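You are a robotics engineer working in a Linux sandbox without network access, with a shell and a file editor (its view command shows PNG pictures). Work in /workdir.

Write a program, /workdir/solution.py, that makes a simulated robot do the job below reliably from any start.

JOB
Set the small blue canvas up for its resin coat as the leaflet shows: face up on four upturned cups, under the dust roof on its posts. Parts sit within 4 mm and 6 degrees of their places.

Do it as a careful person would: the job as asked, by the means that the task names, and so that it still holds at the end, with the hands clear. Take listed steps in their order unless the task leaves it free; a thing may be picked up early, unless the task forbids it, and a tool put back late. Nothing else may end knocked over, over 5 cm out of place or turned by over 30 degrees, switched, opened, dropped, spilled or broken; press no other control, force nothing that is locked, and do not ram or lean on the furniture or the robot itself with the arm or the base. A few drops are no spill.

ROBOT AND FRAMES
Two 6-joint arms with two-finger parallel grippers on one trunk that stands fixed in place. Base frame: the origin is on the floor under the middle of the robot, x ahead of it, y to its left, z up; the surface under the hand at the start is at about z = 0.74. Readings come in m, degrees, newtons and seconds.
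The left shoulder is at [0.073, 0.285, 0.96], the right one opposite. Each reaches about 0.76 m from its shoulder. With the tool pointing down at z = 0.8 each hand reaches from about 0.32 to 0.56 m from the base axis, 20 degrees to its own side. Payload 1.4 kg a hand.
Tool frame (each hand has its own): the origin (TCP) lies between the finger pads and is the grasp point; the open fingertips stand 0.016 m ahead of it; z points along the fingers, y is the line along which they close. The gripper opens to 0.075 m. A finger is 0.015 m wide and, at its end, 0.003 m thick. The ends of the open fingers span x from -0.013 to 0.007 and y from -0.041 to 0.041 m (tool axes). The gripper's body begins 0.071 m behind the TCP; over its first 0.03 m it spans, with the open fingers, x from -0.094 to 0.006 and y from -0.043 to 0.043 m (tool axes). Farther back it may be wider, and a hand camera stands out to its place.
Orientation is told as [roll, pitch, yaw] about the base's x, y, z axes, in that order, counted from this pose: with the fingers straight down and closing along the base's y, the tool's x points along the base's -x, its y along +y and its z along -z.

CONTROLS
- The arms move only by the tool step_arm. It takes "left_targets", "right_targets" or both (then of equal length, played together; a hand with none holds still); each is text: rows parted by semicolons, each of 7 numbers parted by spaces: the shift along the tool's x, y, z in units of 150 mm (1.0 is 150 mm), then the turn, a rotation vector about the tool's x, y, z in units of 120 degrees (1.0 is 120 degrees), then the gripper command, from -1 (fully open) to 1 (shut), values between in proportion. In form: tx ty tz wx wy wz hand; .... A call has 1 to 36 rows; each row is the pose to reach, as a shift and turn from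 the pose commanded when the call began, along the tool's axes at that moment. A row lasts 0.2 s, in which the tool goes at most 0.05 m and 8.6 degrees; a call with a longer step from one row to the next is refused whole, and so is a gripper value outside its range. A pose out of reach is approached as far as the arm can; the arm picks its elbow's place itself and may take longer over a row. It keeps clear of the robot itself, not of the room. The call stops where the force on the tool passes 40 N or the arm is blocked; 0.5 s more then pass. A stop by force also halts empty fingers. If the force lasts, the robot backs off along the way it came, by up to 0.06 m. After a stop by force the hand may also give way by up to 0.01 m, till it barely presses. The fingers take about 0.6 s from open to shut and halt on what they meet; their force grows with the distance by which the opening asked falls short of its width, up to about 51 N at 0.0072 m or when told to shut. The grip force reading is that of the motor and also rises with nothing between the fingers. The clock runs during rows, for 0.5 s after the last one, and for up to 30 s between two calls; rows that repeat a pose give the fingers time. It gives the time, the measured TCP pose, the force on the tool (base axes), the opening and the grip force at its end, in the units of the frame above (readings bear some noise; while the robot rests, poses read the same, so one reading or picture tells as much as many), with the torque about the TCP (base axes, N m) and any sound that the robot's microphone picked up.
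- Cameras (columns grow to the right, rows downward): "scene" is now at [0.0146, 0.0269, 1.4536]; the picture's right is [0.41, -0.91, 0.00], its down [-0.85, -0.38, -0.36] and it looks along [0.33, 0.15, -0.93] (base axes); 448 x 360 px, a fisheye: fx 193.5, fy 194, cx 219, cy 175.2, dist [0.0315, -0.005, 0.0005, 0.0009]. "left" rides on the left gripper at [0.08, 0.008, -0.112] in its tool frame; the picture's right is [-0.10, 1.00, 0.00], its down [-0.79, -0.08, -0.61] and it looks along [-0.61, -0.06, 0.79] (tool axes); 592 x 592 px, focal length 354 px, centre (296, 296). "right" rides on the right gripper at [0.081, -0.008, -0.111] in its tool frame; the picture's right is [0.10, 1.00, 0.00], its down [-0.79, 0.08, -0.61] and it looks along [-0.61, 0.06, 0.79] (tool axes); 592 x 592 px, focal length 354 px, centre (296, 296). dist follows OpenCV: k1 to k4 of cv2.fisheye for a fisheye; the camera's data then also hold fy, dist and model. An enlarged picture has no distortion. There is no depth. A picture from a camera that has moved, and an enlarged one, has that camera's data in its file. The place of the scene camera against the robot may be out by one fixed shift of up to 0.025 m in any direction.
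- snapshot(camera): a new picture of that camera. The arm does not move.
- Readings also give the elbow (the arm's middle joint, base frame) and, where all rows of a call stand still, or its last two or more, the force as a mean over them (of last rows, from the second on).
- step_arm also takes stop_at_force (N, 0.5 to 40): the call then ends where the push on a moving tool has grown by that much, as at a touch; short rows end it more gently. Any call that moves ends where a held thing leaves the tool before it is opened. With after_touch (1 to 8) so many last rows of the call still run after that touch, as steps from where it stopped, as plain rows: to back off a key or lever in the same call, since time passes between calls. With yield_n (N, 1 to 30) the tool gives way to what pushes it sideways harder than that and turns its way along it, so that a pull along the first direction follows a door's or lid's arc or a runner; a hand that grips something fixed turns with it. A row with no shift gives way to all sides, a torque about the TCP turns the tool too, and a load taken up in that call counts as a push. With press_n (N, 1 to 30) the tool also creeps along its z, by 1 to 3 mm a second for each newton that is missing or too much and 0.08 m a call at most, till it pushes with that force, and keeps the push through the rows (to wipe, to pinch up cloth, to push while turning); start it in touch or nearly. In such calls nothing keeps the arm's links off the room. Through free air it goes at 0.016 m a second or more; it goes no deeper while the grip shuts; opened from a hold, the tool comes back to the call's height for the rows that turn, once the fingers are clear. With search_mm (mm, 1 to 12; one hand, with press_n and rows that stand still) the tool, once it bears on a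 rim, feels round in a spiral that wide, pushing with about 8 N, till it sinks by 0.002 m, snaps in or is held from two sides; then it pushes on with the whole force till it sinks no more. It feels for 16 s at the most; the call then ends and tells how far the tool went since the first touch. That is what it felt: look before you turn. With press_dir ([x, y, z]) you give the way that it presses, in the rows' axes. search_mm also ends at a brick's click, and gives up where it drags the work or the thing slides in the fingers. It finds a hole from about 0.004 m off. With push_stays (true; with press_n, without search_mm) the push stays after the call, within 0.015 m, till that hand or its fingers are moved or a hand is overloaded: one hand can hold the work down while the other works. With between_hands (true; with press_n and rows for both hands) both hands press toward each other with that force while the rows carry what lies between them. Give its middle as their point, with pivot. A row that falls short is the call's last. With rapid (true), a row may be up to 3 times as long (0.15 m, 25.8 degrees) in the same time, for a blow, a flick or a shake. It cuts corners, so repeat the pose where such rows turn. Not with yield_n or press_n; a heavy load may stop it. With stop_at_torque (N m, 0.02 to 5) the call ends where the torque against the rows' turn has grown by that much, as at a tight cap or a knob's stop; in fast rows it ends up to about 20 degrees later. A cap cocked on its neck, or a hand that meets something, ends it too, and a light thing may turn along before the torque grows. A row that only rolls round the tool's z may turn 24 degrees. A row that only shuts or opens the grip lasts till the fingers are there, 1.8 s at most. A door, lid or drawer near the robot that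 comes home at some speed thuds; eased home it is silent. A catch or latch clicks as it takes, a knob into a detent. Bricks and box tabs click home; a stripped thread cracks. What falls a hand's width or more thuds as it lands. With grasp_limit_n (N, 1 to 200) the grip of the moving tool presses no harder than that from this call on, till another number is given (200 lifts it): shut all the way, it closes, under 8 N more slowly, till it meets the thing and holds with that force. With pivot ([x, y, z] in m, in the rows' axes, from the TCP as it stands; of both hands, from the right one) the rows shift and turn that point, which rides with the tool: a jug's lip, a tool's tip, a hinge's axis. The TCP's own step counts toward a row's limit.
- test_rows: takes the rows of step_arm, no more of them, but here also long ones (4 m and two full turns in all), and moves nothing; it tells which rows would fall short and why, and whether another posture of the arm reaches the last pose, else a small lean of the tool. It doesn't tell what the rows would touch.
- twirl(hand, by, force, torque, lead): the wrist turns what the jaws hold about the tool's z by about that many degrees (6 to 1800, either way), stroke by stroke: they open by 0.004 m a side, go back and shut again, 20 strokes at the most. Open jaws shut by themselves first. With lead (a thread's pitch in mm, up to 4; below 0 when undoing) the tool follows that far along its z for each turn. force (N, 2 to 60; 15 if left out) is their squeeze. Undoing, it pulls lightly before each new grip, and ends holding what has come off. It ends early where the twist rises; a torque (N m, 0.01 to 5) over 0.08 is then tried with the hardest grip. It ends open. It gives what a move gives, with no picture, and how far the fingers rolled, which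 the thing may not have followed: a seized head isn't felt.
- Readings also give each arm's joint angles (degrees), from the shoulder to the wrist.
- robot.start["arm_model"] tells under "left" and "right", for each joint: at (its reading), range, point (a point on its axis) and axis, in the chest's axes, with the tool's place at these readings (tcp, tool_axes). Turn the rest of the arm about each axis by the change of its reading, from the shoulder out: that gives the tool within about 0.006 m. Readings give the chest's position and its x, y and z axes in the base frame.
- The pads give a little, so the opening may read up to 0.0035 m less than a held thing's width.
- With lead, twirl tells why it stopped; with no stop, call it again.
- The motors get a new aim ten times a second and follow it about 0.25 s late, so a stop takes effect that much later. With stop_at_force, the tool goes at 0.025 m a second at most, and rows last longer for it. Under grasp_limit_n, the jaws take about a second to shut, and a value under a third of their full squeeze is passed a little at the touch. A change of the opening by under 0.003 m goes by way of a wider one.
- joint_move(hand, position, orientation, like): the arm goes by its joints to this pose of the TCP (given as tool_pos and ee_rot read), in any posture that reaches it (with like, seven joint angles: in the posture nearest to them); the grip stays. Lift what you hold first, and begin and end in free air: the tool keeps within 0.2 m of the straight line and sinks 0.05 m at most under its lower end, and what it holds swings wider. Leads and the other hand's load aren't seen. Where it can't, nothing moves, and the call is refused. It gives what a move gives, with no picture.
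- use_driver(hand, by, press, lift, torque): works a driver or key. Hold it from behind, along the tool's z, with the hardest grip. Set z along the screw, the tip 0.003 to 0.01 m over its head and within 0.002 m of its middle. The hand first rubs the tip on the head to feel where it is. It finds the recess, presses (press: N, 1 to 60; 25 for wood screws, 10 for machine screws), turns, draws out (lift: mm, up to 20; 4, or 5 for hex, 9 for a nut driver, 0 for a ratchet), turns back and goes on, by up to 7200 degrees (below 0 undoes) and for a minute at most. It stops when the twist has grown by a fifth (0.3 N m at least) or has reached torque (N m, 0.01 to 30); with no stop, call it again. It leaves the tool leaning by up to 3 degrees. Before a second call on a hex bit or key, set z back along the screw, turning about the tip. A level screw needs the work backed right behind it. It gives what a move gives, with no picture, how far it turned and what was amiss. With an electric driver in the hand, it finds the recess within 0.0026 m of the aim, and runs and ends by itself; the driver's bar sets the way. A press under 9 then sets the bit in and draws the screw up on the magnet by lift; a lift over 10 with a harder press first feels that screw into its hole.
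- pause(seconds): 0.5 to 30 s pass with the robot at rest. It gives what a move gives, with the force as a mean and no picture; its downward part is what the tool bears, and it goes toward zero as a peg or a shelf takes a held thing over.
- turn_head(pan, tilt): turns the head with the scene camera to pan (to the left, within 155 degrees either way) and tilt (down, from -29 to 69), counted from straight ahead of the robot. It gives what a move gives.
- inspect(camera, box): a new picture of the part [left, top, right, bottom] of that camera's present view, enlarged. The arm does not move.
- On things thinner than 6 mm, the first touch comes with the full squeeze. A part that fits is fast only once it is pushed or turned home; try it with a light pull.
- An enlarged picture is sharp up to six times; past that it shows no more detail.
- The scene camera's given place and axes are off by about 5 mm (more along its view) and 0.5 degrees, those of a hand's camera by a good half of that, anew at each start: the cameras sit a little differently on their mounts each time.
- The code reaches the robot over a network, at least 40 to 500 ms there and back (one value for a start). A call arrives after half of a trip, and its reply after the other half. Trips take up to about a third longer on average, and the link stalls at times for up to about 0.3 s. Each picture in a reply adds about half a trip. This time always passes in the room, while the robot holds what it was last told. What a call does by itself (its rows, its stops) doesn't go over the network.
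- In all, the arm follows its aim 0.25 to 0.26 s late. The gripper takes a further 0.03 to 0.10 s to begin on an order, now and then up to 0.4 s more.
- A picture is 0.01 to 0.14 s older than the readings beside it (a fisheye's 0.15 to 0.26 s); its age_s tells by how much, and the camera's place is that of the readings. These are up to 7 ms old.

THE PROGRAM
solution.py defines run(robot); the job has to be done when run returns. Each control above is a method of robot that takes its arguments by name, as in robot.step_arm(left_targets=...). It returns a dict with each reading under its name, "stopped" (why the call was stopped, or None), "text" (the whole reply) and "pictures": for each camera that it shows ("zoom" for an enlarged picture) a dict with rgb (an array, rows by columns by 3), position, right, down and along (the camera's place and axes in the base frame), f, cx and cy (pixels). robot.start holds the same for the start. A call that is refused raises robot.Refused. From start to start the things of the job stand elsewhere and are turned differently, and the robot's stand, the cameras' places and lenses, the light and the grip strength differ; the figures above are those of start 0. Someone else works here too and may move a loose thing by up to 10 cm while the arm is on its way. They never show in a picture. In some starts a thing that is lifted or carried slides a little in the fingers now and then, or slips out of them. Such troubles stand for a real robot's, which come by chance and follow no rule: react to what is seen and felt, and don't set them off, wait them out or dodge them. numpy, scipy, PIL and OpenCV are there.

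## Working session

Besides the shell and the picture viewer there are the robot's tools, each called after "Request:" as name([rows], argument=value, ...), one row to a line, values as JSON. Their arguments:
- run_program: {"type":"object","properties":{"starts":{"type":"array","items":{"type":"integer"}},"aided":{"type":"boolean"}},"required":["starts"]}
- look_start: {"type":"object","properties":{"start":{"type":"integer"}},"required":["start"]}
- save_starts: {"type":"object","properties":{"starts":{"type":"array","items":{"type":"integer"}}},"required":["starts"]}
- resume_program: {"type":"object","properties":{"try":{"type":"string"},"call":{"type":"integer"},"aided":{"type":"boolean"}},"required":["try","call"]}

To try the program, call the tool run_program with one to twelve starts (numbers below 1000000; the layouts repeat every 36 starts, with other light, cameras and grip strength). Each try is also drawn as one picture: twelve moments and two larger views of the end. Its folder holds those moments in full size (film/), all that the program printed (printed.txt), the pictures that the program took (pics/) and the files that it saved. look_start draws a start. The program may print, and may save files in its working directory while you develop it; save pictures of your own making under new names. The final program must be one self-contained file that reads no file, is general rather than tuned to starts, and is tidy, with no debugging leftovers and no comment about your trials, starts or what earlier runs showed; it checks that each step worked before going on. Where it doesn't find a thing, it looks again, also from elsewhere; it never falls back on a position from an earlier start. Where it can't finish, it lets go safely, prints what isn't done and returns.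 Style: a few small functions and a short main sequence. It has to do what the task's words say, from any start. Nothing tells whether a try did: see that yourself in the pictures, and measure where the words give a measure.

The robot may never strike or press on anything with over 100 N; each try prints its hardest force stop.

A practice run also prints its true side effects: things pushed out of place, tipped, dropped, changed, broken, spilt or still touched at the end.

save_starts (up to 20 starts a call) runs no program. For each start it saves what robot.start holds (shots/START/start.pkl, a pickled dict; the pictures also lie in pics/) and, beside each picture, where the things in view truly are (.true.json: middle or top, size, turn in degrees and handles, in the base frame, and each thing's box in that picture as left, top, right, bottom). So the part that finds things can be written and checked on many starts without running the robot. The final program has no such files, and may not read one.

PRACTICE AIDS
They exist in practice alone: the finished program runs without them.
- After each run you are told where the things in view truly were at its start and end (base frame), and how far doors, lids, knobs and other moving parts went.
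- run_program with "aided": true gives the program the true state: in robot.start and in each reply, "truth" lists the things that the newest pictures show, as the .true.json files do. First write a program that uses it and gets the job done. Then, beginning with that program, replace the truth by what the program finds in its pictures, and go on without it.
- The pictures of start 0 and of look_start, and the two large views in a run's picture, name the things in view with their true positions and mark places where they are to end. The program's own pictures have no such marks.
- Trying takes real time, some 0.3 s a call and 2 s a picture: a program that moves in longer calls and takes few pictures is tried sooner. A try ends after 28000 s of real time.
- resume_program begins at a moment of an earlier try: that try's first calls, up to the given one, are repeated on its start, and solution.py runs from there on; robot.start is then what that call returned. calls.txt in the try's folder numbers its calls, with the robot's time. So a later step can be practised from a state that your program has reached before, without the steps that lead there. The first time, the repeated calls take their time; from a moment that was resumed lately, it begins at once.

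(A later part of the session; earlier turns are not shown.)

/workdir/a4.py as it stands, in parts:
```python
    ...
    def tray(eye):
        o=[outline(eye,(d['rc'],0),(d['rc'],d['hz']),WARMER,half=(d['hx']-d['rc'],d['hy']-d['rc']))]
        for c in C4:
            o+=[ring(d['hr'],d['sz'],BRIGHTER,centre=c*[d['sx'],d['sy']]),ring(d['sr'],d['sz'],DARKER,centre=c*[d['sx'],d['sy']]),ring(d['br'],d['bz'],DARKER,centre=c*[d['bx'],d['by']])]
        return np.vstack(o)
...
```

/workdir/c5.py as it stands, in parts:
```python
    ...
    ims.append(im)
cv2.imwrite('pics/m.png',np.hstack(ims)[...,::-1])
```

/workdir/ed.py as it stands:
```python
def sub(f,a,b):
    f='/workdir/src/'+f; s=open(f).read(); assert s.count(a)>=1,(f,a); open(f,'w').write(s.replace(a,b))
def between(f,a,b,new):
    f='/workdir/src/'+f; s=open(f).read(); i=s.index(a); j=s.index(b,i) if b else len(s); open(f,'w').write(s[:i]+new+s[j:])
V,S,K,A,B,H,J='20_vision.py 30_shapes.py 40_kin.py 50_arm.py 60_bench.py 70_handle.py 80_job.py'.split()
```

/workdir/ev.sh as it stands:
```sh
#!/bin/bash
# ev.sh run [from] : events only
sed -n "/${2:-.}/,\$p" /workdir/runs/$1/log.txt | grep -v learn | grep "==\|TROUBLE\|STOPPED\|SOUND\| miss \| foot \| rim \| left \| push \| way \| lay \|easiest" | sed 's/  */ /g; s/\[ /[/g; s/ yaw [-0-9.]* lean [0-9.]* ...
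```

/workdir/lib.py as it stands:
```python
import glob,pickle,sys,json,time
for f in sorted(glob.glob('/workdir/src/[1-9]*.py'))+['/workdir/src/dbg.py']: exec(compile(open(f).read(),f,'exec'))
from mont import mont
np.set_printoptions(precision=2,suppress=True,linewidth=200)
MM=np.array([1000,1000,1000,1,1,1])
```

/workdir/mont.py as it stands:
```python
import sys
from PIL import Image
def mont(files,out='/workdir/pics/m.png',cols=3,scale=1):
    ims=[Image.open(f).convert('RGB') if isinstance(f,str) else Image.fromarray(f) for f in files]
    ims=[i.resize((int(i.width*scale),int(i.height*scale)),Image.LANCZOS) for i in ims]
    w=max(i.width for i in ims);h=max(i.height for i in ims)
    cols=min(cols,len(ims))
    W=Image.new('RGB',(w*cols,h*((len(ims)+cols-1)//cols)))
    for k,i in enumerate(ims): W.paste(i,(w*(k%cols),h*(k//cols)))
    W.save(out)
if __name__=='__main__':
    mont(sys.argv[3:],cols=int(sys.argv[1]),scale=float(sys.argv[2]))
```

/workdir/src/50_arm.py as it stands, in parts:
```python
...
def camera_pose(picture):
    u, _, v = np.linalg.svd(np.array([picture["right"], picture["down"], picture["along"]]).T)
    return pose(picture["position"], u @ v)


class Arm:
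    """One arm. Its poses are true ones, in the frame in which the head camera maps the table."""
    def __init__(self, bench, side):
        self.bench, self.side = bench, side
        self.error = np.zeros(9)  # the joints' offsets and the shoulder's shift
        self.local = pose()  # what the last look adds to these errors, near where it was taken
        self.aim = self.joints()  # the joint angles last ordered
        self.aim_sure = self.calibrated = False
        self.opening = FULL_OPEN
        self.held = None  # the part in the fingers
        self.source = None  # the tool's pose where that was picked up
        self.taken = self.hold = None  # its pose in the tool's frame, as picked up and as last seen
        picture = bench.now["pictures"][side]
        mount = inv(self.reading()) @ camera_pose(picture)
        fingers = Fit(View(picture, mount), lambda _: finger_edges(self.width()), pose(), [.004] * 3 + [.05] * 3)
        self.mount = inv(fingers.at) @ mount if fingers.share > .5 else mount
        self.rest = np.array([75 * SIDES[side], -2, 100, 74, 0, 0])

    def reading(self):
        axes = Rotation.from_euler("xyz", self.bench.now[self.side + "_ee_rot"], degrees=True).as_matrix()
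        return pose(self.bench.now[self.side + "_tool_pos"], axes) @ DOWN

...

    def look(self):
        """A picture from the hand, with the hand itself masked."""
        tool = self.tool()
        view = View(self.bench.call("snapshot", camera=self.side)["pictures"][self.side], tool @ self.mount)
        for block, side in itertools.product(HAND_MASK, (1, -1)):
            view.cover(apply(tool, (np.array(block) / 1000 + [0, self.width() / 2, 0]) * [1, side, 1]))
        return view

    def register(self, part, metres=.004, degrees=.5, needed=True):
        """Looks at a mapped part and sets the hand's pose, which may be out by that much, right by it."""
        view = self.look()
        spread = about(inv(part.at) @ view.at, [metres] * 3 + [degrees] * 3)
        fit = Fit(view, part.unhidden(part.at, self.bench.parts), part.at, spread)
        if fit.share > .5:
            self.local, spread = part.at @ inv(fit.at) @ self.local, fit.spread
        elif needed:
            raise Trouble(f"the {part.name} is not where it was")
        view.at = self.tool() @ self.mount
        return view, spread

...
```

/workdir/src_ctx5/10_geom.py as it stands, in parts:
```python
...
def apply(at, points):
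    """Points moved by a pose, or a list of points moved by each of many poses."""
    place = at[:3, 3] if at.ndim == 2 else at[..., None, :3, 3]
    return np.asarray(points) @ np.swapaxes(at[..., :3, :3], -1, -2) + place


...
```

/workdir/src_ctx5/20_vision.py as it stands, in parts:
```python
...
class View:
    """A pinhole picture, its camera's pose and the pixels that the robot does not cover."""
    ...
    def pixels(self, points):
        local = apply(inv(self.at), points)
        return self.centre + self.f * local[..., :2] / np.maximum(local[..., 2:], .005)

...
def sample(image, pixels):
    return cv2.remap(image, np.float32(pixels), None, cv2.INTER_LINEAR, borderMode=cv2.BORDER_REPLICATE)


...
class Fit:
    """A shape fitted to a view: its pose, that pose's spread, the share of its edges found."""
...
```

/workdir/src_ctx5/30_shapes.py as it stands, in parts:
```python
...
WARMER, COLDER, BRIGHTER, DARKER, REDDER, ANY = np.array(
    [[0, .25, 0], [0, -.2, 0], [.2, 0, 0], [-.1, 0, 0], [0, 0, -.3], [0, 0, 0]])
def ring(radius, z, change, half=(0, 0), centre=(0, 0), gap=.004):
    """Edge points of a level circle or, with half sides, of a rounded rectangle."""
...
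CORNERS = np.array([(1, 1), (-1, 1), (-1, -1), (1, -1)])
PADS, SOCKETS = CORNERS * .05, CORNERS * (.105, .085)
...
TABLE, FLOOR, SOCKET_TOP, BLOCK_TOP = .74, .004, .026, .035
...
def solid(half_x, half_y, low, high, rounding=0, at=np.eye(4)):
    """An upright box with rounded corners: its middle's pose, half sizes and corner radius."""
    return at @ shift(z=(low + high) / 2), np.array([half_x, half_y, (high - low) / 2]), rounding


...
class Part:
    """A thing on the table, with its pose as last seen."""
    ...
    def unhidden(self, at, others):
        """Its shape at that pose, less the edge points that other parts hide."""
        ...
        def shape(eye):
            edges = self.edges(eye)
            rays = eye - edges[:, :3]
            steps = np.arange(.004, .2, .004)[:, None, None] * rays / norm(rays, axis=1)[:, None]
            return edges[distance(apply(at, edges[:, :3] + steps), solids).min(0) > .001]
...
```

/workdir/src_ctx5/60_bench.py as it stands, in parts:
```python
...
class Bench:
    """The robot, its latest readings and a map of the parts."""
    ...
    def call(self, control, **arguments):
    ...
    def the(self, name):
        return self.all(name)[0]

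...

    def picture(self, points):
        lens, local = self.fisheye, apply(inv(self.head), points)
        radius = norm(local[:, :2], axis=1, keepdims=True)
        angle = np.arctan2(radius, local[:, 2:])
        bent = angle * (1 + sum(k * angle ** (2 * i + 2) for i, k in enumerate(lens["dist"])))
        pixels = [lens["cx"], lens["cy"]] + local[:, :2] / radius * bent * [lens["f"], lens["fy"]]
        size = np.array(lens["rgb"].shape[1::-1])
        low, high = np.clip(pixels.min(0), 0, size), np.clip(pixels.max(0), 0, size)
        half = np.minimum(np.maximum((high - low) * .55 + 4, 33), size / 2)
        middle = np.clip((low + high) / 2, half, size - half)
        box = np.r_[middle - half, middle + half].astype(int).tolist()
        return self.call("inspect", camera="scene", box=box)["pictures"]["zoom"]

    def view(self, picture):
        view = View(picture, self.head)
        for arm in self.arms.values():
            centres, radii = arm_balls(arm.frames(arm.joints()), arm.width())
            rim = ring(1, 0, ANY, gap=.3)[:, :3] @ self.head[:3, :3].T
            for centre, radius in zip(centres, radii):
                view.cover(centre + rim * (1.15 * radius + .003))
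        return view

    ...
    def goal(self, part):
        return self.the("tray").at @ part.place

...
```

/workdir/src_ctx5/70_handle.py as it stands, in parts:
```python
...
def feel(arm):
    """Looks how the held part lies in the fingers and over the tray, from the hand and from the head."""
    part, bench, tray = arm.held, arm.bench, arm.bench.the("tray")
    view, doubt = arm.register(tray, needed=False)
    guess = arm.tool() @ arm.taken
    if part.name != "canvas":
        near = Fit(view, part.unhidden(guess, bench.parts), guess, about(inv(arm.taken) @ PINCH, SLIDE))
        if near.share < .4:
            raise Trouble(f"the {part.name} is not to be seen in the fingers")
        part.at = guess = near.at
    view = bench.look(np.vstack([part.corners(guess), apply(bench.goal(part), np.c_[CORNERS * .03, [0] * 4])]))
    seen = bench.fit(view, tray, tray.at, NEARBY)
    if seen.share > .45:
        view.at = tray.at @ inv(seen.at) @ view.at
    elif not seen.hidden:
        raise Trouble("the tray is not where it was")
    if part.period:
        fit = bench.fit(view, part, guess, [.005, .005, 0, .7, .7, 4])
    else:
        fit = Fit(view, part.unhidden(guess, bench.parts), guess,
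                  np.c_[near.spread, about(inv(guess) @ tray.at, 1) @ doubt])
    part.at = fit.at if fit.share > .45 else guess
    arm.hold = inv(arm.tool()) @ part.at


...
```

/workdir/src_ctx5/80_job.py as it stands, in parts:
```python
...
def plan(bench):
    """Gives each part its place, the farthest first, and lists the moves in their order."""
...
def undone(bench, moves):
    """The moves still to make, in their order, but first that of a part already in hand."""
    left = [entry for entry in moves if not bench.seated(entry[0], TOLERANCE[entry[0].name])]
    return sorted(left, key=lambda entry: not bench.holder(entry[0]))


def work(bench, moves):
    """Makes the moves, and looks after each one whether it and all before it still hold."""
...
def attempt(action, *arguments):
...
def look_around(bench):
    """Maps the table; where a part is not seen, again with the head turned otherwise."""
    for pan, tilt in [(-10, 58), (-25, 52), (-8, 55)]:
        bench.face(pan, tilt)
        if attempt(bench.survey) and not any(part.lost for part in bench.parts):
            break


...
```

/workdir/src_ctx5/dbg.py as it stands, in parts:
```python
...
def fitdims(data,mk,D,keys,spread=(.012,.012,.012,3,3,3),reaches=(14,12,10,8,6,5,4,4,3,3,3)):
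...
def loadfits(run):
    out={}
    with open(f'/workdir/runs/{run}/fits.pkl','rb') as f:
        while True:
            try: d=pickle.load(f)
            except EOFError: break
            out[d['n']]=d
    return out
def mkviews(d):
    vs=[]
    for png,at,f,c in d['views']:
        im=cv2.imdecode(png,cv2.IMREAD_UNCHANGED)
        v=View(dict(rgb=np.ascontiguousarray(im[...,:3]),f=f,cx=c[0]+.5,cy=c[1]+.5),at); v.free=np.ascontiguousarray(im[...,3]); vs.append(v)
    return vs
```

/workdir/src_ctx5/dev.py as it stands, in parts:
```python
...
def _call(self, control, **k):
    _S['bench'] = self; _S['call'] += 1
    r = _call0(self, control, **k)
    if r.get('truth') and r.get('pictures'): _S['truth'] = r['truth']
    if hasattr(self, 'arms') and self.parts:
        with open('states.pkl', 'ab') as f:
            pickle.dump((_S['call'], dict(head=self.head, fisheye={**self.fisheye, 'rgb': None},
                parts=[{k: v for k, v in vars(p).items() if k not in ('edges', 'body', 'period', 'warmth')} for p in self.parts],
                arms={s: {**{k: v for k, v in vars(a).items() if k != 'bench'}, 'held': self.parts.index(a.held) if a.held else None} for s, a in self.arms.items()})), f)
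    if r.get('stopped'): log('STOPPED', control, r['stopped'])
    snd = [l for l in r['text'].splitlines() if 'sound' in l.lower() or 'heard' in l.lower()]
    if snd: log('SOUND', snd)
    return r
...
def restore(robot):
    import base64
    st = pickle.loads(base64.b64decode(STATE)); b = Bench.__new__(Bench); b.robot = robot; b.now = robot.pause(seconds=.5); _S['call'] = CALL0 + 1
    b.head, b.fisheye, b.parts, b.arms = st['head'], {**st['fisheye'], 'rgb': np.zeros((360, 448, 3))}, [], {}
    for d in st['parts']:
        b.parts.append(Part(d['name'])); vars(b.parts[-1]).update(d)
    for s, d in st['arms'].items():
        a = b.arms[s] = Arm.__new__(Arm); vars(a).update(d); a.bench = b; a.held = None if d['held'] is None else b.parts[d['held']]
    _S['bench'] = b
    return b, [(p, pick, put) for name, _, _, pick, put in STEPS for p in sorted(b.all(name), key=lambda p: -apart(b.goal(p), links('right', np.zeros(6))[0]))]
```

```bash
cd /workdir && cat > show.py <<'EOF'
"""show.py RUN n n n ... [z=ZOOM]: fits drawn -> pics/m.png"""
from lib import *
run=sys.argv[1]; F=loadfits(run); ims=[]
for n in sys.argv[2:]:
    d=F[int(n)]; v=mkviews(d)[0]; p=Part(d['name'] or 'tray')
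    S=2; img=cv2.resize(v.rgb,None,fx=S,fy=S,interpolation=cv2.INTER_CUBIC)
    e=p.edges((inv(d['at'])@v.at)[:3,3]); px=v.pixels(apply(d['at'],e[:,:3])); ok=sample(v.free,px[None])[0]>0
    for q in (px[ok]+.5)*S-.5: cv2.circle(img,(int(q[0]*16),int(q[1]*16)),16,(0,255,0),-1,cv2.LINE_AA,4)
    c=((px[ok].min(0)+px[ok].max(0))/2*S).astype(int) if ok.any() else np.array(img.shape[1::-1])//2
    h=int(max(np.ptp(px[ok],axis=0).max()*S*.6,150)) if ok.any() else 500
    img=np.pad(img,((h,h),(h,h),(0,0)))[c[1]:c[1]+2*h,c[0]:c[0]+2*h]
    ims.append(cv2.resize(img,(600,600),interpolation=cv2.INTER_AREA))
while len(ims)>2 and len(ims)%2: ims.append(ims[0]*0)
cv2.imwrite('pics/m.png',(np.vstack([np.hstack(ims[i:i+2]) for i in range(0,len(ims),2)]))[...,::-1])
EOF
python3 show.py 031_start57 108 109 119 118
```

```text
(no output)
```

View /workdir/pics/m.png

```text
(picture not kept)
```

```bash
cd /workdir; for r in 031_start37 031_start48 031_start57 $(ls runs | grep "^0\(2[5-9]\|30\)"); do echo $r; grep "pick_from_above/register post\|take/grip.* w 1[01]" runs/$r/log.txt | sed 's/  */ /g; s/\[ /[/g' | sed 's/.*sh \([0-9.]*\) .* d \(\[[^]]*\]\).*/\1\2/; s/.* w \([0-9.]*\) .*/w\1;/' | tr '\n' ' ' | cut -c1-420; echo; done; python3 - <<'EOF'
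import pickle,glob
for f in sorted(glob.glob('/workdir/runs/031*/truth0.pkl')):
    t=pickle.load(open(f,'rb')); print(f[-25:],[(x['name'],x['size']) for x in t if x['name'] in('roof post','post holder')][:2])
EOF
```

```text
031_start37
0.99[-4.1 2.5 4.4] 0.99[-1.9 -1.1 -1. ] w10.3; 0.93[-5.1 1.2 5. ] 0.86[-1.7 -0. -1.1] w10.1; 0.89[-4.8 1.7 4.6] 0.90[-1.1 -0.2 -0.6] w10.5; 1.00[-4. 2. 4.7] 1.00[-1.2 -1. -1. ] w10.1; 

031_start48
0.95[-6.6 -1.3 1.3] 0.87[-1.3 -0.5 -1.4] w10.8; 0.90[-7.7 -3.8 4.4] 0.87[0.2 -0.3 -1.9] w10.3; 0.87[-6.4 -2.8 2.6] 0.86[-1. -0.9 -1.1] w10.7; 0.90[-5.2 -0.9 2. ] 0.93[-0.5 -0.1 -0.6] w10.4; 

031_start57
0.77[-9.4 -1.4 -1.3] 0.95[-0.6 -1.1 -0.2] w10.6; 0.92[-8.3 -2.6 2.9] 0.87[-0.8 0.2 -1.6] w10.8; 0.83[-8.3 -0.7 1.5] 0.81[-1. -0.9 -0.5] w10.7; 0.88[-6.3 -1.5 1.7] 0.90[-1.4 -0.2 -0.6] w11.0; 

025_start0

026_start0

027_start0

028_start0

028_start16
0.97[4.8 -5.6 -0.3] 0.86[-0.2 -1.9 -1. ] w10.5; 0.98[5.4 -4.9 0.2] 0.98[-1. -2.8 1.2] w10.4; 1.00[6. -7.1 0.2] 1.00[-0.4 -2.2 1.7] w10.4; 1.00[7.5 -6.4 1.2] 1.00[-0.4 -3. 3. ] w10.5; 0.42[18.7 3.5 10.5] 0.44[17.6 2.9 13. ] 0.32[20.5 2.7 9.1] 0.34[19.3 2.4 10.1] 0.45[18.7 4. 11.4] 0.37[16.5 3.7 15.3] 

028_start21
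0.85[0.4 -3. -4. ] 1.00[3.1 -0.5 0.7] w10.8; 0.98[3. -4.5 -4.9] 0.97[0.9 -1.3 0. ] w10.6; 0.97[3.2 -2.7 -7.6] 0.95[-1.2 -1.4 -1.8] w10.7; 0.95[2.6 -3. -6.7] 0.98[0.3 -0.9 1.1] w10.0; 

028_start4

029_start16

030_start16

ns/031_start36/truth0.pkl [('roof post', [0.012, 0.012, 0.12]), ('roof post', [0.012, 0.012, 0.12])]
ns/031_start37/truth0.pkl [('roof post', [0.012, 0.012, 0.12]), ('roof post', [0.012, 0.012, 0.12])]
ns/031_start40/truth0.pkl [('roof post', [0.012, 0.012, 0.12]), ('roof post', [0.012, 0.012, 0.12])]
ns/031_start42/truth0.pkl [('roof post', [0.012, 0.012, 0.12]), ('roof post', [0.012, 0.012, 0.12])]
ns/031_start48/truth0.pkl [('roof post', [0.012, 0.012, 0.12]), ('roof post', [0.012, 0.012, 0.12])]
ns/031_start57/truth0.pkl [('roof post', [0.012, 0.012, 0.12]), ('roof post', [0.012, 0.012, 0.12])]grep: runs/025_start0/log.txt: No such file or directory
grep: runs/026_start0/log.txt: No such file or directory
grep: runs/027_start0/log.txt: No such file or directory
```

```bash
cd /workdir && cat > /tmp/e.py <<'EOF'
import sys; sys.path.insert(0,'/workdir')
from ed import *
between(B,'    def picture(self, points):','    def view(self','''    def enlarge(self, camera, pixels):
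        size = np.array(self.robot.start["pictures"][camera]["rgb"].shape[1::-1])
        low, high = np.clip(pixels.min(0), 0, size), np.clip(pixels.max(0), 0, size)
        half = np.minimum(np.maximum((high - low) * .55 + 4, size[1] / 11), size / 2)
        middle = np.clip((low + high) / 2, half, size - half)
        box = np.r_[middle - half, middle + half].astype(int).tolist()
        return self.call("inspect", camera=camera, box=box)["pictures"]["zoom"]

    def picture(self, points):
        lens, local = self.fisheye, apply(inv(self.head), points)
        radius = norm(local[:, :2], axis=1, keepdims=True)
        angle = np.arctan2(radius, local[:, 2:])
        bent = angle * (1 + sum(k * angle ** (2 * i + 2) for i, k in enumerate(lens["dist"])))
        return self.enlarge("scene", [lens["cx"], lens["cy"]] + local[:, :2] / radius * bent * [lens["f"], lens["fy"]])

''')
between(A,'    def look(self):','        for block, side','''    def look(self, points=None):
        """A picture from the hand, enlarged round these points if any are given, with the hand itself masked."""
        tool, bench = self.tool(), self.bench
        if points is None:
            picture = bench.call("snapshot", camera=self.side)["pictures"][self.side]
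        else:
            picture = bench.enlarge(self.side, View(self.lens, tool @ self.mount).pixels(points))
        view = View(picture, tool @ self.mount)
''')
sub(A,'''        picture = bench.now["pictures"][side]
        mount = inv(self.reading()) @ camera_pose(picture)
        fingers = Fit(View(picture, mount),''','''        self.lens = bench.now["pictures"][side]
        mount = inv(self.reading()) @ camera_pose(self.lens)
        fingers = Fit(View(self.lens, mount),''')
sub(A,'''needed=True):
        """Looks at a mapped part and sets the hand's pose, which may be out by that much, right by it."""
        view = self.look()''','''needed=True, points=None):
        """Looks at a mapped part and sets the hand's pose, which may be out by that much, right by it."""
        view = self.look(points)''')
sub(H,'''        part.at = guess = near.at
    view = bench.look''','''        part.at = guess = near.at
    if part.name == "post":
        hold = inv(arm.tool()) @ near.at
        mouth = apply(bench.goal(part), np.c_[CORNERS * .012, [SOCKET_TOP - FLOOR] * 4])
        view, doubt = arm.register(tray, .002, .3, False, np.vstack([mouth, apply(near.at, [0, 0, .04])]))
        near = Fit(view, part.unhidden(guess, bench.parts), arm.tool() @ hold, near.spread * 2)
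        part.at = guess = near.at
    view = bench.look''')
EOF
python3 /tmp/e.py; sed -i "s/if k != 'bench'}/if k not in ('bench', 'lens')}/; s/vars(a).update(d); a.bench = b;/vars(a).update(d); a.bench = b; a.lens = LENS[s];/" src/dev.py
python3 - <<'EOF'
s=open('/workdir/src/dev.py').read()
s=s.replace("    for d in st['parts']:\n        b.parts.append","    LENS = {s: robot.snapshot(camera=s)['pictures'][s] for s in ('left', 'right', 'scene')}; robot.start['pictures'] = LENS; _S['call'] += 3\n    for d in st['parts']:\n        b.parts.append")
open('/workdir/src/dev.py','w').write(s)
EOF
cat > src/t_post.py <<'EOF'
def run(robot):
    bench = Bench(robot)
    look_around(bench)
    moves = [m for m in plan(bench) if m[0].name in ("post", "roof")]
    ob = Arm.obstacles
    Arm.obstacles = lambda self, *but: ob(self, *but) + [solid(.075, .075, 0, .067, at=bench.the("tray").at)] * self.calibrated
    work(bench, moves)
    for arm in bench.arms.values():
        attempt(arm.park)
    print([part.name for part, _, _ in undone(bench, moves)])
TRIES = 3
EOF
./build.sh src/dev.py src/t_post.py
```

```text
(no output)
```

Request:
run_program(starts=[57,48,37,16], aided=true)

```text
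start 57: the program ran to its end; ended at 240 s after 129 calls; force stops 0; side effects: coat post is still touched; picture: runs/035_start57/film.png
truly, at the start (base frame, m): drip tray middle [0.364, 0.026, 0.753], turned -87.0 degrees; riser cup middle [0.311, -0.266, 0.762], turned -4.0 degrees; riser cup middle [0.227, -0.21, 0.762], turned -132.0 degrees; riser cup middle [0.232, -0.375, 0.762], turned -19.0 degrees; riser cup middle [0.358, -0.185, 0.762], turned -78.0 degrees; small blue canvas middle [0.522, -0.208, 0.784], turned -81.0 degrees; roof post middle [0.366, -0.341, 0.804], turned -92.0 degrees; roof post middle [0.41, -0.343, 0.804], turned -92.0 degrees; roof post middle [0.454, -0.344, 0.804], turned -92.0 degrees; roof post middle [0.498, -0.346, 0.804], turned -92.0 degrees; dust roof middle [0.344, 0.31, 0.766], turned 87.0 degrees; post holder middle [0.432, -0.343, 0.753], turned -92.0 degrees; canvas block middle [0.522, -0.208, 0.757], turned -81.0 degrees; coating leaflet middle [0.6, 0.124, 0.873], turned -92.0 degrees; yellow t-shirt middle [0.393, -0.581, 0.766], its own corners (two of the hem, then the upper outer ends) [[0.411, -0.589, 0.741], [0.377, -0.531, 0.741], [0.355, -0.494, 0.745], [0.459, -0.654, 0.741]], the middle of its top edge [0.392, -0.466, 0.741], 24% lying open
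truly, at the end (base frame, m): drip tray middle [0.344, 0.016, 0.753], turned -81.0 degrees; riser cup middle [0.311, -0.266, 0.762], turned -4.0 degrees; riser cup middle [0.227, -0.21, 0.762], turned -132.0 degrees; riser cup middle [0.232, -0.375, 0.762], turned -19.0 degrees; riser cup middle [0.358, -0.185, 0.762], turned -78.0 degrees; small blue canvas middle [0.522, -0.208, 0.784], turned -81.0 degrees; roof post middle [0.13, -0.534, 0.972], turned -163.0 degrees; roof post middle [0.411, -0.343, 0.804], turned -92.0 degrees; roof post middle [0.455, -0.344, 0.804], turned -92.0 degrees; roof post middle [0.499, -0.346, 0.804], turned -92.0 degrees; dust roof middle [0.344, 0.31, 0.766], turned 87.0 degrees; yellow t-shirt middle [0.393, -0.581, 0.766], its own corners (two of the hem, then the upper outer ends) [[0.411, -0.589, 0.741], [0.377, -0.531, 0.741], [0.355, -0.494, 0.745], [0.459, -0.654, 0.741]], the middle of its top edge [0.392, -0.466, 0.741], 24% lying open; red tape gun middle [0.395, 0.589, 0.769], turned 10.0 degrees; brown carton back bottom flap middle [0.273, 0.865, 0.751], turned to 0.0 degrees (shut 90.0, open 0.0); post holder middle [0.433, -0.344, 0.753], turned -92.0 degrees
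truly, parts that move: brown carton back bottom flap turns from 90 (shut) to 0 (open) degrees: 0 at the start, 0 to 0 on the way, 0 at the end; brown carton right bottom flap turns from 90 (shut) to 0 (open) degrees: -0 at the start, -0 to -0 on the way, -0 at the end; brown carton right wall turns from 90 (shut) to 0 (open) degrees: 2 at the start, 2 to 2 on the way, 2 at the end
Trouble: the right arm cannot reach there
Trouble: the tray is not where it was
Trouble: a post does not enter its socket
['post', 'post', 'post', 'post', 'roof']

start 48: the program ran to its end; ended at 317 s after 167 calls; force stops 0; side effects: coat post is still touched; picture: runs/035_start48/film.png
truly, at the start (base frame, m): drip tray middle [0.409, -0.043, 0.753], turned -93.0 degrees; riser cup middle [0.241, -0.126, 0.762], turned 69.0 degrees; riser cup middle [0.238, -0.265, 0.762], turned 51.0 degrees; riser cup middle [0.262, -0.425, 0.762], turned -40.0 degrees; riser cup middle [0.33, -0.287, 0.762], turned -25.0 degrees; small blue canvas middle [0.459, -0.3, 0.784], turned -90.0 degrees; roof post middle [0.366, -0.443, 0.804], turned -86.0 degrees; roof post middle [0.41, -0.44, 0.804], turned -86.0 degrees; roof post middle [0.454, -0.437, 0.804], turned -86.0 degrees; roof post middle [0.497, -0.434, 0.804], turned -86.0 degrees; dust roof middle [0.394, 0.233, 0.766], turned 6.0 degrees; yellow t-shirt middle [0.393, -0.681, 0.766], its own corners (two of the hem, then the upper outer ends) [[0.411, -0.689, 0.741], [0.377, -0.631, 0.741], [0.355, -0.594, 0.745], [0.459, -0.754, 0.741]], the middle of its top edge [0.392, -0.566, 0.741], 24% lying open; post holder middle [0.432, -0.439, 0.753], turned -86.0 degrees; canvas block middle [0.459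, -0.3, 0.757], turned -90.0 degrees; coating leaflet middle [0.644, 0.004, 0.873], turned -89.0 degrees
truly, at the end (base frame, m): drip tray middle [0.412, -0.042, 0.753], turned -94.0 degrees; riser cup middle [0.241, -0.126, 0.762], turned 69.0 degrees; riser cup middle [0.238, -0.265, 0.762], turned 51.0 degrees; riser cup middle [0.262, -0.425, 0.762], turned -40.0 degrees; riser cup middle [0.33, -0.287, 0.762], turned -25.0 degrees; small blue canvas middle [0.459, -0.3, 0.784], turned -90.0 degrees; roof post middle [0.505, 0.056, 0.804], turned -54.0 degrees; roof post middle [0.142, -0.551, 0.975], turned -161.0 degrees; roof post middle [0.456, -0.438, 0.804], turned -85.0 degrees; roof post middle [0.499, -0.434, 0.804], turned -85.0 degrees; dust roof middle [0.394, 0.233, 0.766], turned 6.0 degrees; brown carton back bottom flap middle [0.272, 0.765, 0.751], turned to 0.0 degrees (shut 90.0, open 0.0); yellow t-shirt middle [0.393, -0.681, 0.766], its own corners (two of the hem, then the upper outer ends) [[0.411, -0.689, 0.741], [0.377, -0.631, 0.741], [0.355, -0.594, 0.745], [0.459, -0.754, 0.741]], the middle of its top edge [0.392, -0.566, 0.741], 24% lying open; red tape gun middle [0.395, 0.489, 0.769], turned 10.0 degrees; post holder middle [0.434, -0.439, 0.753], turned -85.0 degrees; brown carton back wall middle [0.361, 0.765, 0.751], turned to 178.0 degrees (shut 90.0, open 0.0)
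truly, parts that move: brown carton back bottom flap turns from 90 (shut) to 0 (open) degrees: 0 at the start, 0 to 0 on the way, 0 at the end; brown carton back wall turns from 90 (shut) to 0 (open) degrees: 178 at the start, 178 to 178 on the way, 178 at the end; brown carton right bottom flap turns from 90 (shut) to 0 (open) degrees: -0 at the start, -0 to -0 on the way, -0 at the end; brown carton right wall turns from 90 (shut) to 0 (open) degrees: 2 at the start, 2 to 2 on the way, 2 at the end
Trouble: a post does not enter its socket
Trouble: a post does not enter its socket
Trouble: a post does not enter its socket
['post', 'post', 'post', 'roof']

start 37: the program ran to its end; ended at 457 s after 216 calls; force stops 0; side effects: coat roof is still touched; picture: runs/035_start37/film.png
truly, at the start (base frame, m): drip tray middle [0.519, -0.25, 0.753], turned 91.0 degrees; riser cup middle [0.356, -0.571, 0.762], turned 128.0 degrees; riser cup middle [0.339, -0.41, 0.762], turned 28.0 degrees; riser cup middle [0.352, -0.171, 0.762], turned -71.0 degrees; riser cup middle [0.428, -0.472, 0.762], turned 14.0 degrees; small blue canvas middle [0.578, -0.454, 0.784], turned -96.0 degrees; roof post middle [0.445, -0.592, 0.804], turned -87.0 degrees; roof post middle [0.489, -0.589, 0.804], turned -87.0 degrees; roof post middle [0.533, -0.587, 0.804], turned -87.0 degrees; roof post middle [0.577, -0.584, 0.804], turned -87.0 degrees; dust roof middle [0.46, 0.043, 0.766], turned -173.0 degrees; post holder middle [0.511, -0.588, 0.753], turned -87.0 degrees; yellow t-shirt middle [0.493, -0.831, 0.766], its own corners (two of the hem, then the upper outer ends) [[0.511, -0.839, 0.741], [0.477, -0.781, 0.741], [0.455, -0.744, 0.745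], [0.559, -0.904, 0.741]], the middle of its top edge [0.492, -0.716, 0.741], 24% lying open
truly, at the end (base frame, m): drip tray middle [0.523, -0.248, 0.753], turned 91.0 degrees; riser cup middle [0.356, -0.571, 0.762], turned 128.0 degrees; riser cup middle [0.339, -0.41, 0.762], turned 28.0 degrees; riser cup middle [0.352, -0.171, 0.762], turned -71.0 degrees; small blue canvas middle [0.578, -0.454, 0.784], turned -96.0 degrees; roof post middle [0.605, -0.141, 0.804], turned -32.0 degrees; roof post middle [0.609, -0.352, 0.804], turned -56.0 degrees; roof post middle [0.436, -0.145, 0.804], turned -44.0 degrees; roof post middle [0.44, -0.355, 0.804], turned -68.0 degrees; dust roof middle [0.118, -0.551, 0.979], turned 46.0 degrees; brown carton back bottom flap middle [0.372, 0.615, 0.751], turned to 0.0 degrees (shut 90.0, open 0.0); brown carton front bottom flap middle [0.372, 0.765, 0.742], turned to 0.0 degrees (shut 90.0, open 0.0); brown carton back wall middle [0.461, 0.615, 0.751], turned to 178.0 degrees (shut 90.0, open 0.0); brown carton left bottom flap middle [0.376, 0.8, 0.748], turned to 0.0 degrees (shut 90.0, open 0.0)
truly, parts that move: brown carton back bottom flap turns from 90 (shut) to 0 (open) degrees: 0 at the start, 0 to 0 on the way, 0 at the end; brown carton front bottom flap turns from 90 (shut) to 0 (open) degrees: 0 at the start, 0 to 0 on the way, 0 at the end; brown carton back wall turns from 90 (shut) to 0 (open) degrees: 178 at the start, 178 to 178 on the way, 178 at the end; brown carton left bottom flap turns from 90 (shut) to 0 (open) degrees: 0 at the start, 0 to 0 on the way, 0 at the end; brown carton right bottom flap turns from 90 (shut) to 0 (open) degrees: -0 at the start, -0 to -0 on the way, -0 at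 the end; brown carton right wall turns from 90 (shut) to 0 (open) degrees: 2 at the start, 2 to 2 on the way, 2 at the end
Trouble: the roof is not to be seen in the fingers
Trouble: the roof is not to be seen in the fingers
Trouble: the roof is not to be seen in the fingers
['roof']

start 16: the program ran to its end; ended at 516 s after 278 calls; force stops 0; side effects: none; picture: runs/035_start16/film.png
truly, at the start (base frame, m): drip tray middle [0.492, -0.29, 0.753], turned -92.0 degrees; riser cup middle [0.329, -0.199, 0.762], turned 176.0 degrees; riser cup middle [0.363, -0.479, 0.762], turned 98.0 degrees; riser cup middle [0.36, -0.638, 0.762], turned -93.0 degrees; riser cup middle [0.332, -0.323, 0.762], turned 100.0 degrees; small blue canvas middle [0.526, -0.54, 0.784], turned -101.0 degrees; roof post middle [0.433, -0.681, 0.804], turned -86.0 degrees; roof post middle [0.476, -0.678, 0.804], turned -86.0 degrees; roof post middle [0.52, -0.675, 0.804], turned -86.0 degrees; roof post middle [0.564, -0.671, 0.804], turned -86.0 degrees; dust roof middle [0.464, -0.014, 0.766], turned 168.0 degrees; red tape gun middle [0.495, 0.239, 0.769], turned 10.0 degrees; canvas block middle [0.526, -0.54, 0.757], turned -101.0 degrees
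truly, at the end (base frame, m): drip tray middle [0.495, -0.292, 0.753], turned -92.0 degrees; riser cup middle [0.329, -0.199, 0.762], turned 176.0 degrees; riser cup middle [0.363, -0.479, 0.762], turned 98.0 degrees; riser cup middle [0.36, -0.638, 0.762], turned -93.0 degrees; riser cup middle [0.332, -0.323, 0.762], turned 100.0 degrees; small blue canvas middle [0.526, -0.54, 0.784], turned -101.0 degrees; roof post middle [0.583, -0.189, 0.804], turned -54.0 degrees; roof post middle [0.407, -0.394, 0.804], turned -63.0 degrees; dust roof middle [0.495, -0.292, 0.87], turned 88.0 degrees; brown carton back bottom flap middle [0.372, 0.515, 0.751], turned to 0.0 degrees (shut 90.0, open 0.0); brown carton front bottom flap middle [0.372, 0.665, 0.742], turned to 0.0 degrees (shut 90.0, open 0.0); brown carton left bottom flap middle [0.376, 0.7, 0.748], turned to 0.0 degrees (shut 90.0, open 0.0); brown carton back wall middle [0.461, 0.515, 0.751], turned to 178.0 degrees (shut 90.0, open 0.0)
truly, parts that move: brown carton back bottom flap turns from 90 (shut) to 0 (open) degrees: 0 at the start, 0 to 0 on the way, 0 at the end; brown carton front bottom flap turns from 90 (shut) to 0 (open) degrees: 0 at the start, 0 to 0 on the way, 0 at the end; brown carton left bottom flap turns from 90 (shut) to 0 (open) degrees: 0 at the start, 0 to 0 on the way, 0 at the end; brown carton back wall turns from 90 (shut) to 0 (open) degrees: 178 at the start, 178 to 178 on the way, 178 at the end; brown carton right bottom flap turns from 90 (shut) to 0 (open) degrees: -0 at the start, -0 to -0 on the way, -0 at the end; brown carton right wall turns from 90 (shut) to 0 (open) degrees: 2 at the start, 2 to 2 on the way, 2 at the end
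Trouble: a post does not enter its socket
Trouble: a post does not enter its socket
Trouble: the right arm stopped: out of reach
Trouble: no arm gets at the roof
['roof']
```

```bash
cd /workdir; for s in 57 48 37 16; do ./ev.sh 035_start$s "== post" | sed 's/miss \[[^]]*\];\(miss\)/\1/g; s/miss \[[^]]*\];\(miss\)/\1/g;s/miss \[[^]]*\];\(miss\)/\1/g; s/== \([a-z]*\) \[[^]]*\] ->/\1/' | cut -c1-220; done; grep "feel post\|feel/register" runs/035_start48/log.txt | sed -n '6,15p;41,50p' | sed 's/  */ /g' | cut -c1-170
```

```text
[23 12s] post [427. 127.3 744. ] easiest right 4.2; @[35 TROUBLE the right arm cannot reach there;
[47 94s] post [427. 127.2 744. ] easiest right 4.2; miss [-3.4 -4.6 2.7]; miss [-1.3 1.1 3.5]; miss [3.2 2. 1.5]; miss [7.7 1.5 -1.8]; @[79 TROUBLE the tray is not where it was;
[88 170s] post [410.1 127.8 744. ] miss [-5.6 -3.6 5.4]; miss [-4.2 -1.2 4.5]; miss [2. 2.5 1.7]; miss [1.6 -0.3 1.3]; miss [1. -1.8 2.4]; miss [2.5 1.1 0.8]; foot [6.4 3.8 7.1]; @[120 TROUBLE a post does not enter its s

[23 13s] post [497.3 64.2 744. ] easiest right 3.6; miss [-0.5 -0.1 -5. ]; miss [-1.8 -0.2 -3.3]; miss [0.2 -0.2 0.9]; foot [-1.5 -0.8 -7.7]; foot [-1.8 -0.6 -10.9];
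[73 143s] post [332.6 75.9 744. ] easiest right 1.9; miss [0.7 -1.8 2.1]; miss [0.4 1.7 1.8]; miss [1.2 0.1 -1.3]; foot [0.6 0.8 6.2]; @[100 TROUBLE a post does not enter its socket;
[109 215s] post [332.3 75.8 744. ] miss [-0.8 -0.3 -0.1]; foot [5.9 2. 7.3]; @[121 TROUBLE a post does not enter its socket;
[130 254s] post [332.8 76.2 744. ] miss [-3.1 -1.6 4.7]; miss [-2. -1.3 -2.8]; miss [2.1 -0.2 4. ]; miss [-1.5 -0.7 0.4]; miss [-0.1 0.2 0.6]; foot [2.5 0.8 7.6]; @[158 TROUBLE a post does not enter its socket;

[23 14s] post [597.3 -159.6 744. ] easiest right 3.3; miss [-2.1 -0.9 -2.6]; miss [0.4 -0.1 3. ]; foot [-0.1 -0.2 -4.4]; foot [-0. 0.2 -22.2];
[69 150s] post [601.4 -369.6 744. ] easiest right 3.0; miss [0.8 -0.6 0.2]; foot [-0.1 0.2 -6.6]; foot [-0.6 0.1 -20.7];
[105 216s] post [429.9 -161.6 744. ] easiest right 3.0; miss [1.1 -0.5 -0.3]; foot [-0.2 0.2 -7.1]; foot [0.1 0.3 -21.7];
[137 284s] post [432.9 -370.7 744. ] easiest right 3.8; miss [0.7 -1.4 0.7]; miss [1. -0.6 0. ]; foot [-0.6 -0.1 -6.9]; foot [0.1 -0.3 -21.5];
[173 355s] roof [517.9 -263.7 844. ] easiest right 2.2; @[183 TROUBLE the roof is not to be seen in the fingers;
[192 404s] roof [517.5 -263.8 844. ] @[195 TROUBLE the roof is not to be seen in the fingers;
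[204 429s] roof [517.5 -263.8 844. ] @[207 TROUBLE the roof is not to be seen in the fingers;

[23 14s] post [606. -188.7 744. ] easiest right 2.6; miss [-0. -1.6 -2.8]; miss [0.5 -0.3 0.9]; foot [5.4 -1.9 2.1]; @[56 TROUBLE a post does not enter its socket;
[67 138s] post [606.2 -188.7 744. ] miss [4.4 -0. 1.5]; miss [0.8 0.3 -0.7]; foot [6.9 1.5 2.2]; @[83 TROUBLE a post does not enter its socket;
[92 183s] post [606.2 -188.7 744. ] miss [1.6 0.8 0.2]; miss [0.5 -0.2 0.7]; foot [-0.7 -0.2 -8.8]; foot [-0.8 -0.1 -14.7];
[121 230s] post [600.3 -398.9 744. ] easiest right 2.9; miss [0.6 -0.4 1.3]; foot [-0.6 0.5 -6. ]; foot [-0.7 0.3 -14.2];
[157 292s] post [438. -186.9 744. ] easiest right 3.5; miss [2.1 -0.2 1. ]; miss [0.9 0.3 -1.1]; foot [-0. 0.3 -6.3]; foot [0.1 -0. -21.6];
[195 362s] post [433.6 -396.7 744. ] easiest right 4.1; miss [0.1 -0.9 0.5]; foot [0.1 -0.3 -8.3]; foot [-0.3 0.3 -21.6];
[227 424s] roof [520.9 -293.3 844. ] easiest right 1.4; miss [-1.4 -0.3 -1.6];
[255 480s] roof [521.1 -293.5 844. ] @[256 TROUBLE the right arm stopped: out of reach;
[268 501s] roof [521.1 -293.5 844. ] easiest right 119.3; @[268 TROUBLE no arm gets at the roof;
[47 108s] fit28 feel/register tray sh 0.87 n 83 [407.6 -35.3 738. ] yaw 86.9 lean 0.2 d [ 1.3 0.4 -2. ] T [409, -43, 753] -93.0 0 E [ 1.2 0.4 -2. ]
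[47 108s] fit29 align/feel post sh 0.93 n 67 [496.4 63.9 768.6] yaw 38.4 lean 4.7 d [ 4.3 1.1 -1.7] T [507, 59, 827] -48.0 7 E [-3.2 -1.1 1.4]
[48 108s] fit30 feel/register tray sh 0.79 n 34 [405.6 -35.8 741.2] yaw 86.6 lean 0.1 d [-0.7 -0.2 1.2] T [409, -43, 753] -93.0 0 E [-0.7 -0.2 1.2]
[48 108s] fit31 align/feel post sh 0.74 n 37 [496.8 64.1 768. ] yaw 38.4 lean 0.7 d [-0.1 -0. 0.4] T [507, 59, 827] -48.0 7 E [-6.8 -2.3 1. ]
[49 108s] fit33 align/feel post sh 0.00 n 0 [496.8 64.1 768. ] yaw 38.4 lean 0.7 d [0. 0. 0.] T [507, 59, 827] -48.0 7 E [-6.8 -2.3 1. ]
[51 114s] fit34 feel/register tray sh 0.87 n 83 [407.8 -36.7 738.9] yaw 86.7 lean 0.1 d [ 1.4 -1. -1.1] T [409, -43, 753] -93.0 0 E [ 1.4 -1. -1.1]
[51 114s] fit35 align/feel post sh 0.96 n 69 [494.9 63.6 770.2] yaw 38.4 lean 5.0 d [ 4.1 1. -1.6] T [506, 59, 828] -47.0 8 E [-3.5 -1. 2. ]
[52 114s] fit36 feel/register tray sh 0.78 n 36 [405.6 -35.8 740.9] yaw 86.6 lean 0.0 d [-0.8 -0.2 0.9] T [409, -43, 753] -93.0 0 E [-0.8 -0.2 0.9]
[52 114s] fit37 align/feel post sh 0.72 n 36 [495.6 64. 769.7] yaw 38.5 lean 0.6 d [0. 0. 0.4] T [506, 59, 828] -47.0 8 E [-7.2 -2.2 1.7]
[53 114s] fit39 align/feel post sh 0.00 n 0 [495.6 64. 769.7] yaw 38.5 lean 0.6 d [0. 0. 0.] T [506, 59, 828] -47.0 8 E [-7.2 -2.2 1.7]
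[112 227s] fit82 feel/register tray sh 0.91 n 207 [410.9 -33.5 742.6] yaw 85.7 lean 0.4 d [1.7 1.8 2.6] T [412, -42, 753] -94.0 0 E [1.7 1.7 2.6]
[112 227s] fit83 align/feel post sh 0.82 n 56 [329.7 72.3 796.8] yaw 49.8 lean 4.4 d [-0.8 1.4 4.1] T [338, 74, 848] -34.0 5 E [-2.7 -4.7 8.7]
[113 227s] fit84 feel/register tray sh 0.79 n 46 [408.9 -35.8 741.4] yaw 85.8 lean 0.1 d [-0.3 -0.5 1.4] T [412, -42, 753] -94.0 0 E [-0.3 -0.5 1.4]
[113 227s] fit85 align/feel post sh 0.82 n 41 [330.1 72.8 795.5] yaw 49.8 lean 4.0 d [0.1 0. 0. ] T [338, 74, 848] -34.0 5 E [-2.8 -4.3 7.3]
[114 227s] fit87 align/feel post sh 0.12 n 6 [330.1 72.9 795.4] yaw 49.8 lean 4.1 d [ 0. 0. -0.1] T [338, 74, 848] -34.0 5 E [-2.8 -4.2 7.2]
[116 234s] fit88 feel/register tray sh 0.91 n 190 [409.2 -34.6 738.6] yaw 85.5 lean 0.1 d [ 0. 0.7 -1.4] T [412, -42, 753] -94.0 0 E [ 0. 0.7 -1.4]
[116 234s] fit89 align/feel post sh 0.84 n 57 [331.3 75.4 773.2] yaw 49.7 lean 0.6 d [-0.5 1.9 3.1] T [338, 73, 826] -34.0 1 E [-3.5 -4.8 7.2]
[117 234s] fit90 feel/register tray sh 0.89 n 41 [409.1 -35.6 740.8] yaw 85.8 lean 0.2 d [-0.1 -0.3 0.8] T [412, -42, 753] -94.0 0 E [-0.1 -0.2 0.8]
[117 234s] fit91 align/feel post sh 0.88 n 44 [331.5 75.4 772.9] yaw 49.6 lean 0.9 d [-0. -0.3 0.4] T [338, 73, 826] -34.0 1 E [-4.2 -5.1 6.9]
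[118 234s] fit93 align/feel post sh 0.20 n 9 [331.5 75.4 772.9] yaw 49.6 lean 0.9 d [-0. -0. 0.] T [338, 73, 826] -34.0 1 E [-4.2 -5.1 6.9]
```

```bash
cd /workdir && cat > d3.py <<'EOF'
from lay import *
def cases(runs=('035_start57','035_start48','035_start37','035_start16')):
    for run in runs:
        F=loadfits(run); tt=None
        for n,d in F.items():
            tt=next((x for x in d['truth'] if x['name']=='drip tray'),tt)
            if d['name']=='post' and d['by'][0]=='feel' and F[n-1]['by'][0]=='register' and n+2 in F and F[n+1]['by'][0]=='register':
                yield run,n,F,tt
if __name__=='__main__':
  for run in ('035_start57','035_start48','035_start37','035_start16'):
    data=[];pd=[]
    for _,n,F,tt in cases([run]):
        v0=mkviews(F[n-1])[0]; vz=mkviews(F[n+1])[0]; vz.at=v0.at
        if F[n-1]['share']>.8: data.append((vz,F[n-1]['at']))
        ts=[x for x in F[n]['truth'] if x['name']=='roof post']; tray=F[n-1]['guess']; d=F[n+2]
        t=min(ts,key=lambda x:norm(np.array(x['centre'][:2])+tray[:2,3]-tt['centre'][:2]-d['at'][:2,3]))
        v=mkviews(d)[0]; cam=v.at[:3,3]; camz=mkviews(F[n])[0].at[2,3]
        pd.append([5.7*(c-(t['centre'][2]-.06))/(cam[2]-d['at'][2,3]) for c in (cam[2],camz)])
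    mk=lambda D:lambda eye:np.vstack([ring(D['h'],SOCKET_TOP,BRIGHTER,centre=c,gap=.001) for c in SOCKETS]+[ring(D['o'],SOCKET_TOP,DARKER,centre=c,gap=.002) for c in SOCKETS])
    fitdims(data,mk,dict(h=.0062,o=.0115),['h','o'],spread=(.0003,.0003,1e-5,.01,.01,.01))
    print(run,len(pd),'r',np.percentile(pd,[10,50,90],axis=0).T)
EOF
python3 d3.py; python3 show.py 035_start48 90 91 36 37
```

```text
{'h': (6.36, 0.01), 'o': (11.51, 0.01)} 0.6619433198380567
035_start57 13 r [[5.96 6.12 6.21]
 [6.   6.14 6.23]]
{'h': (6.36, 0.01), 'o': (11.6, 0.01)} 0.6620065789473685
035_start48 16 r [[5.74 5.89 5.95]
 [5.78 5.92 5.99]]
{'h': (6.38, 0.01), 'o': (11.52, 0.02)} 0.7263157894736842
035_start37 10 r [[5.68 5.72 5.74]
 [5.71 5.74 5.76]]
{'h': (6.37, 0.01), 'o': (11.56, 0.01)} 0.6987951807228916
035_start16 16 r [[5.66 5.74 5.78]
 [5.7  5.78 5.82]]
```

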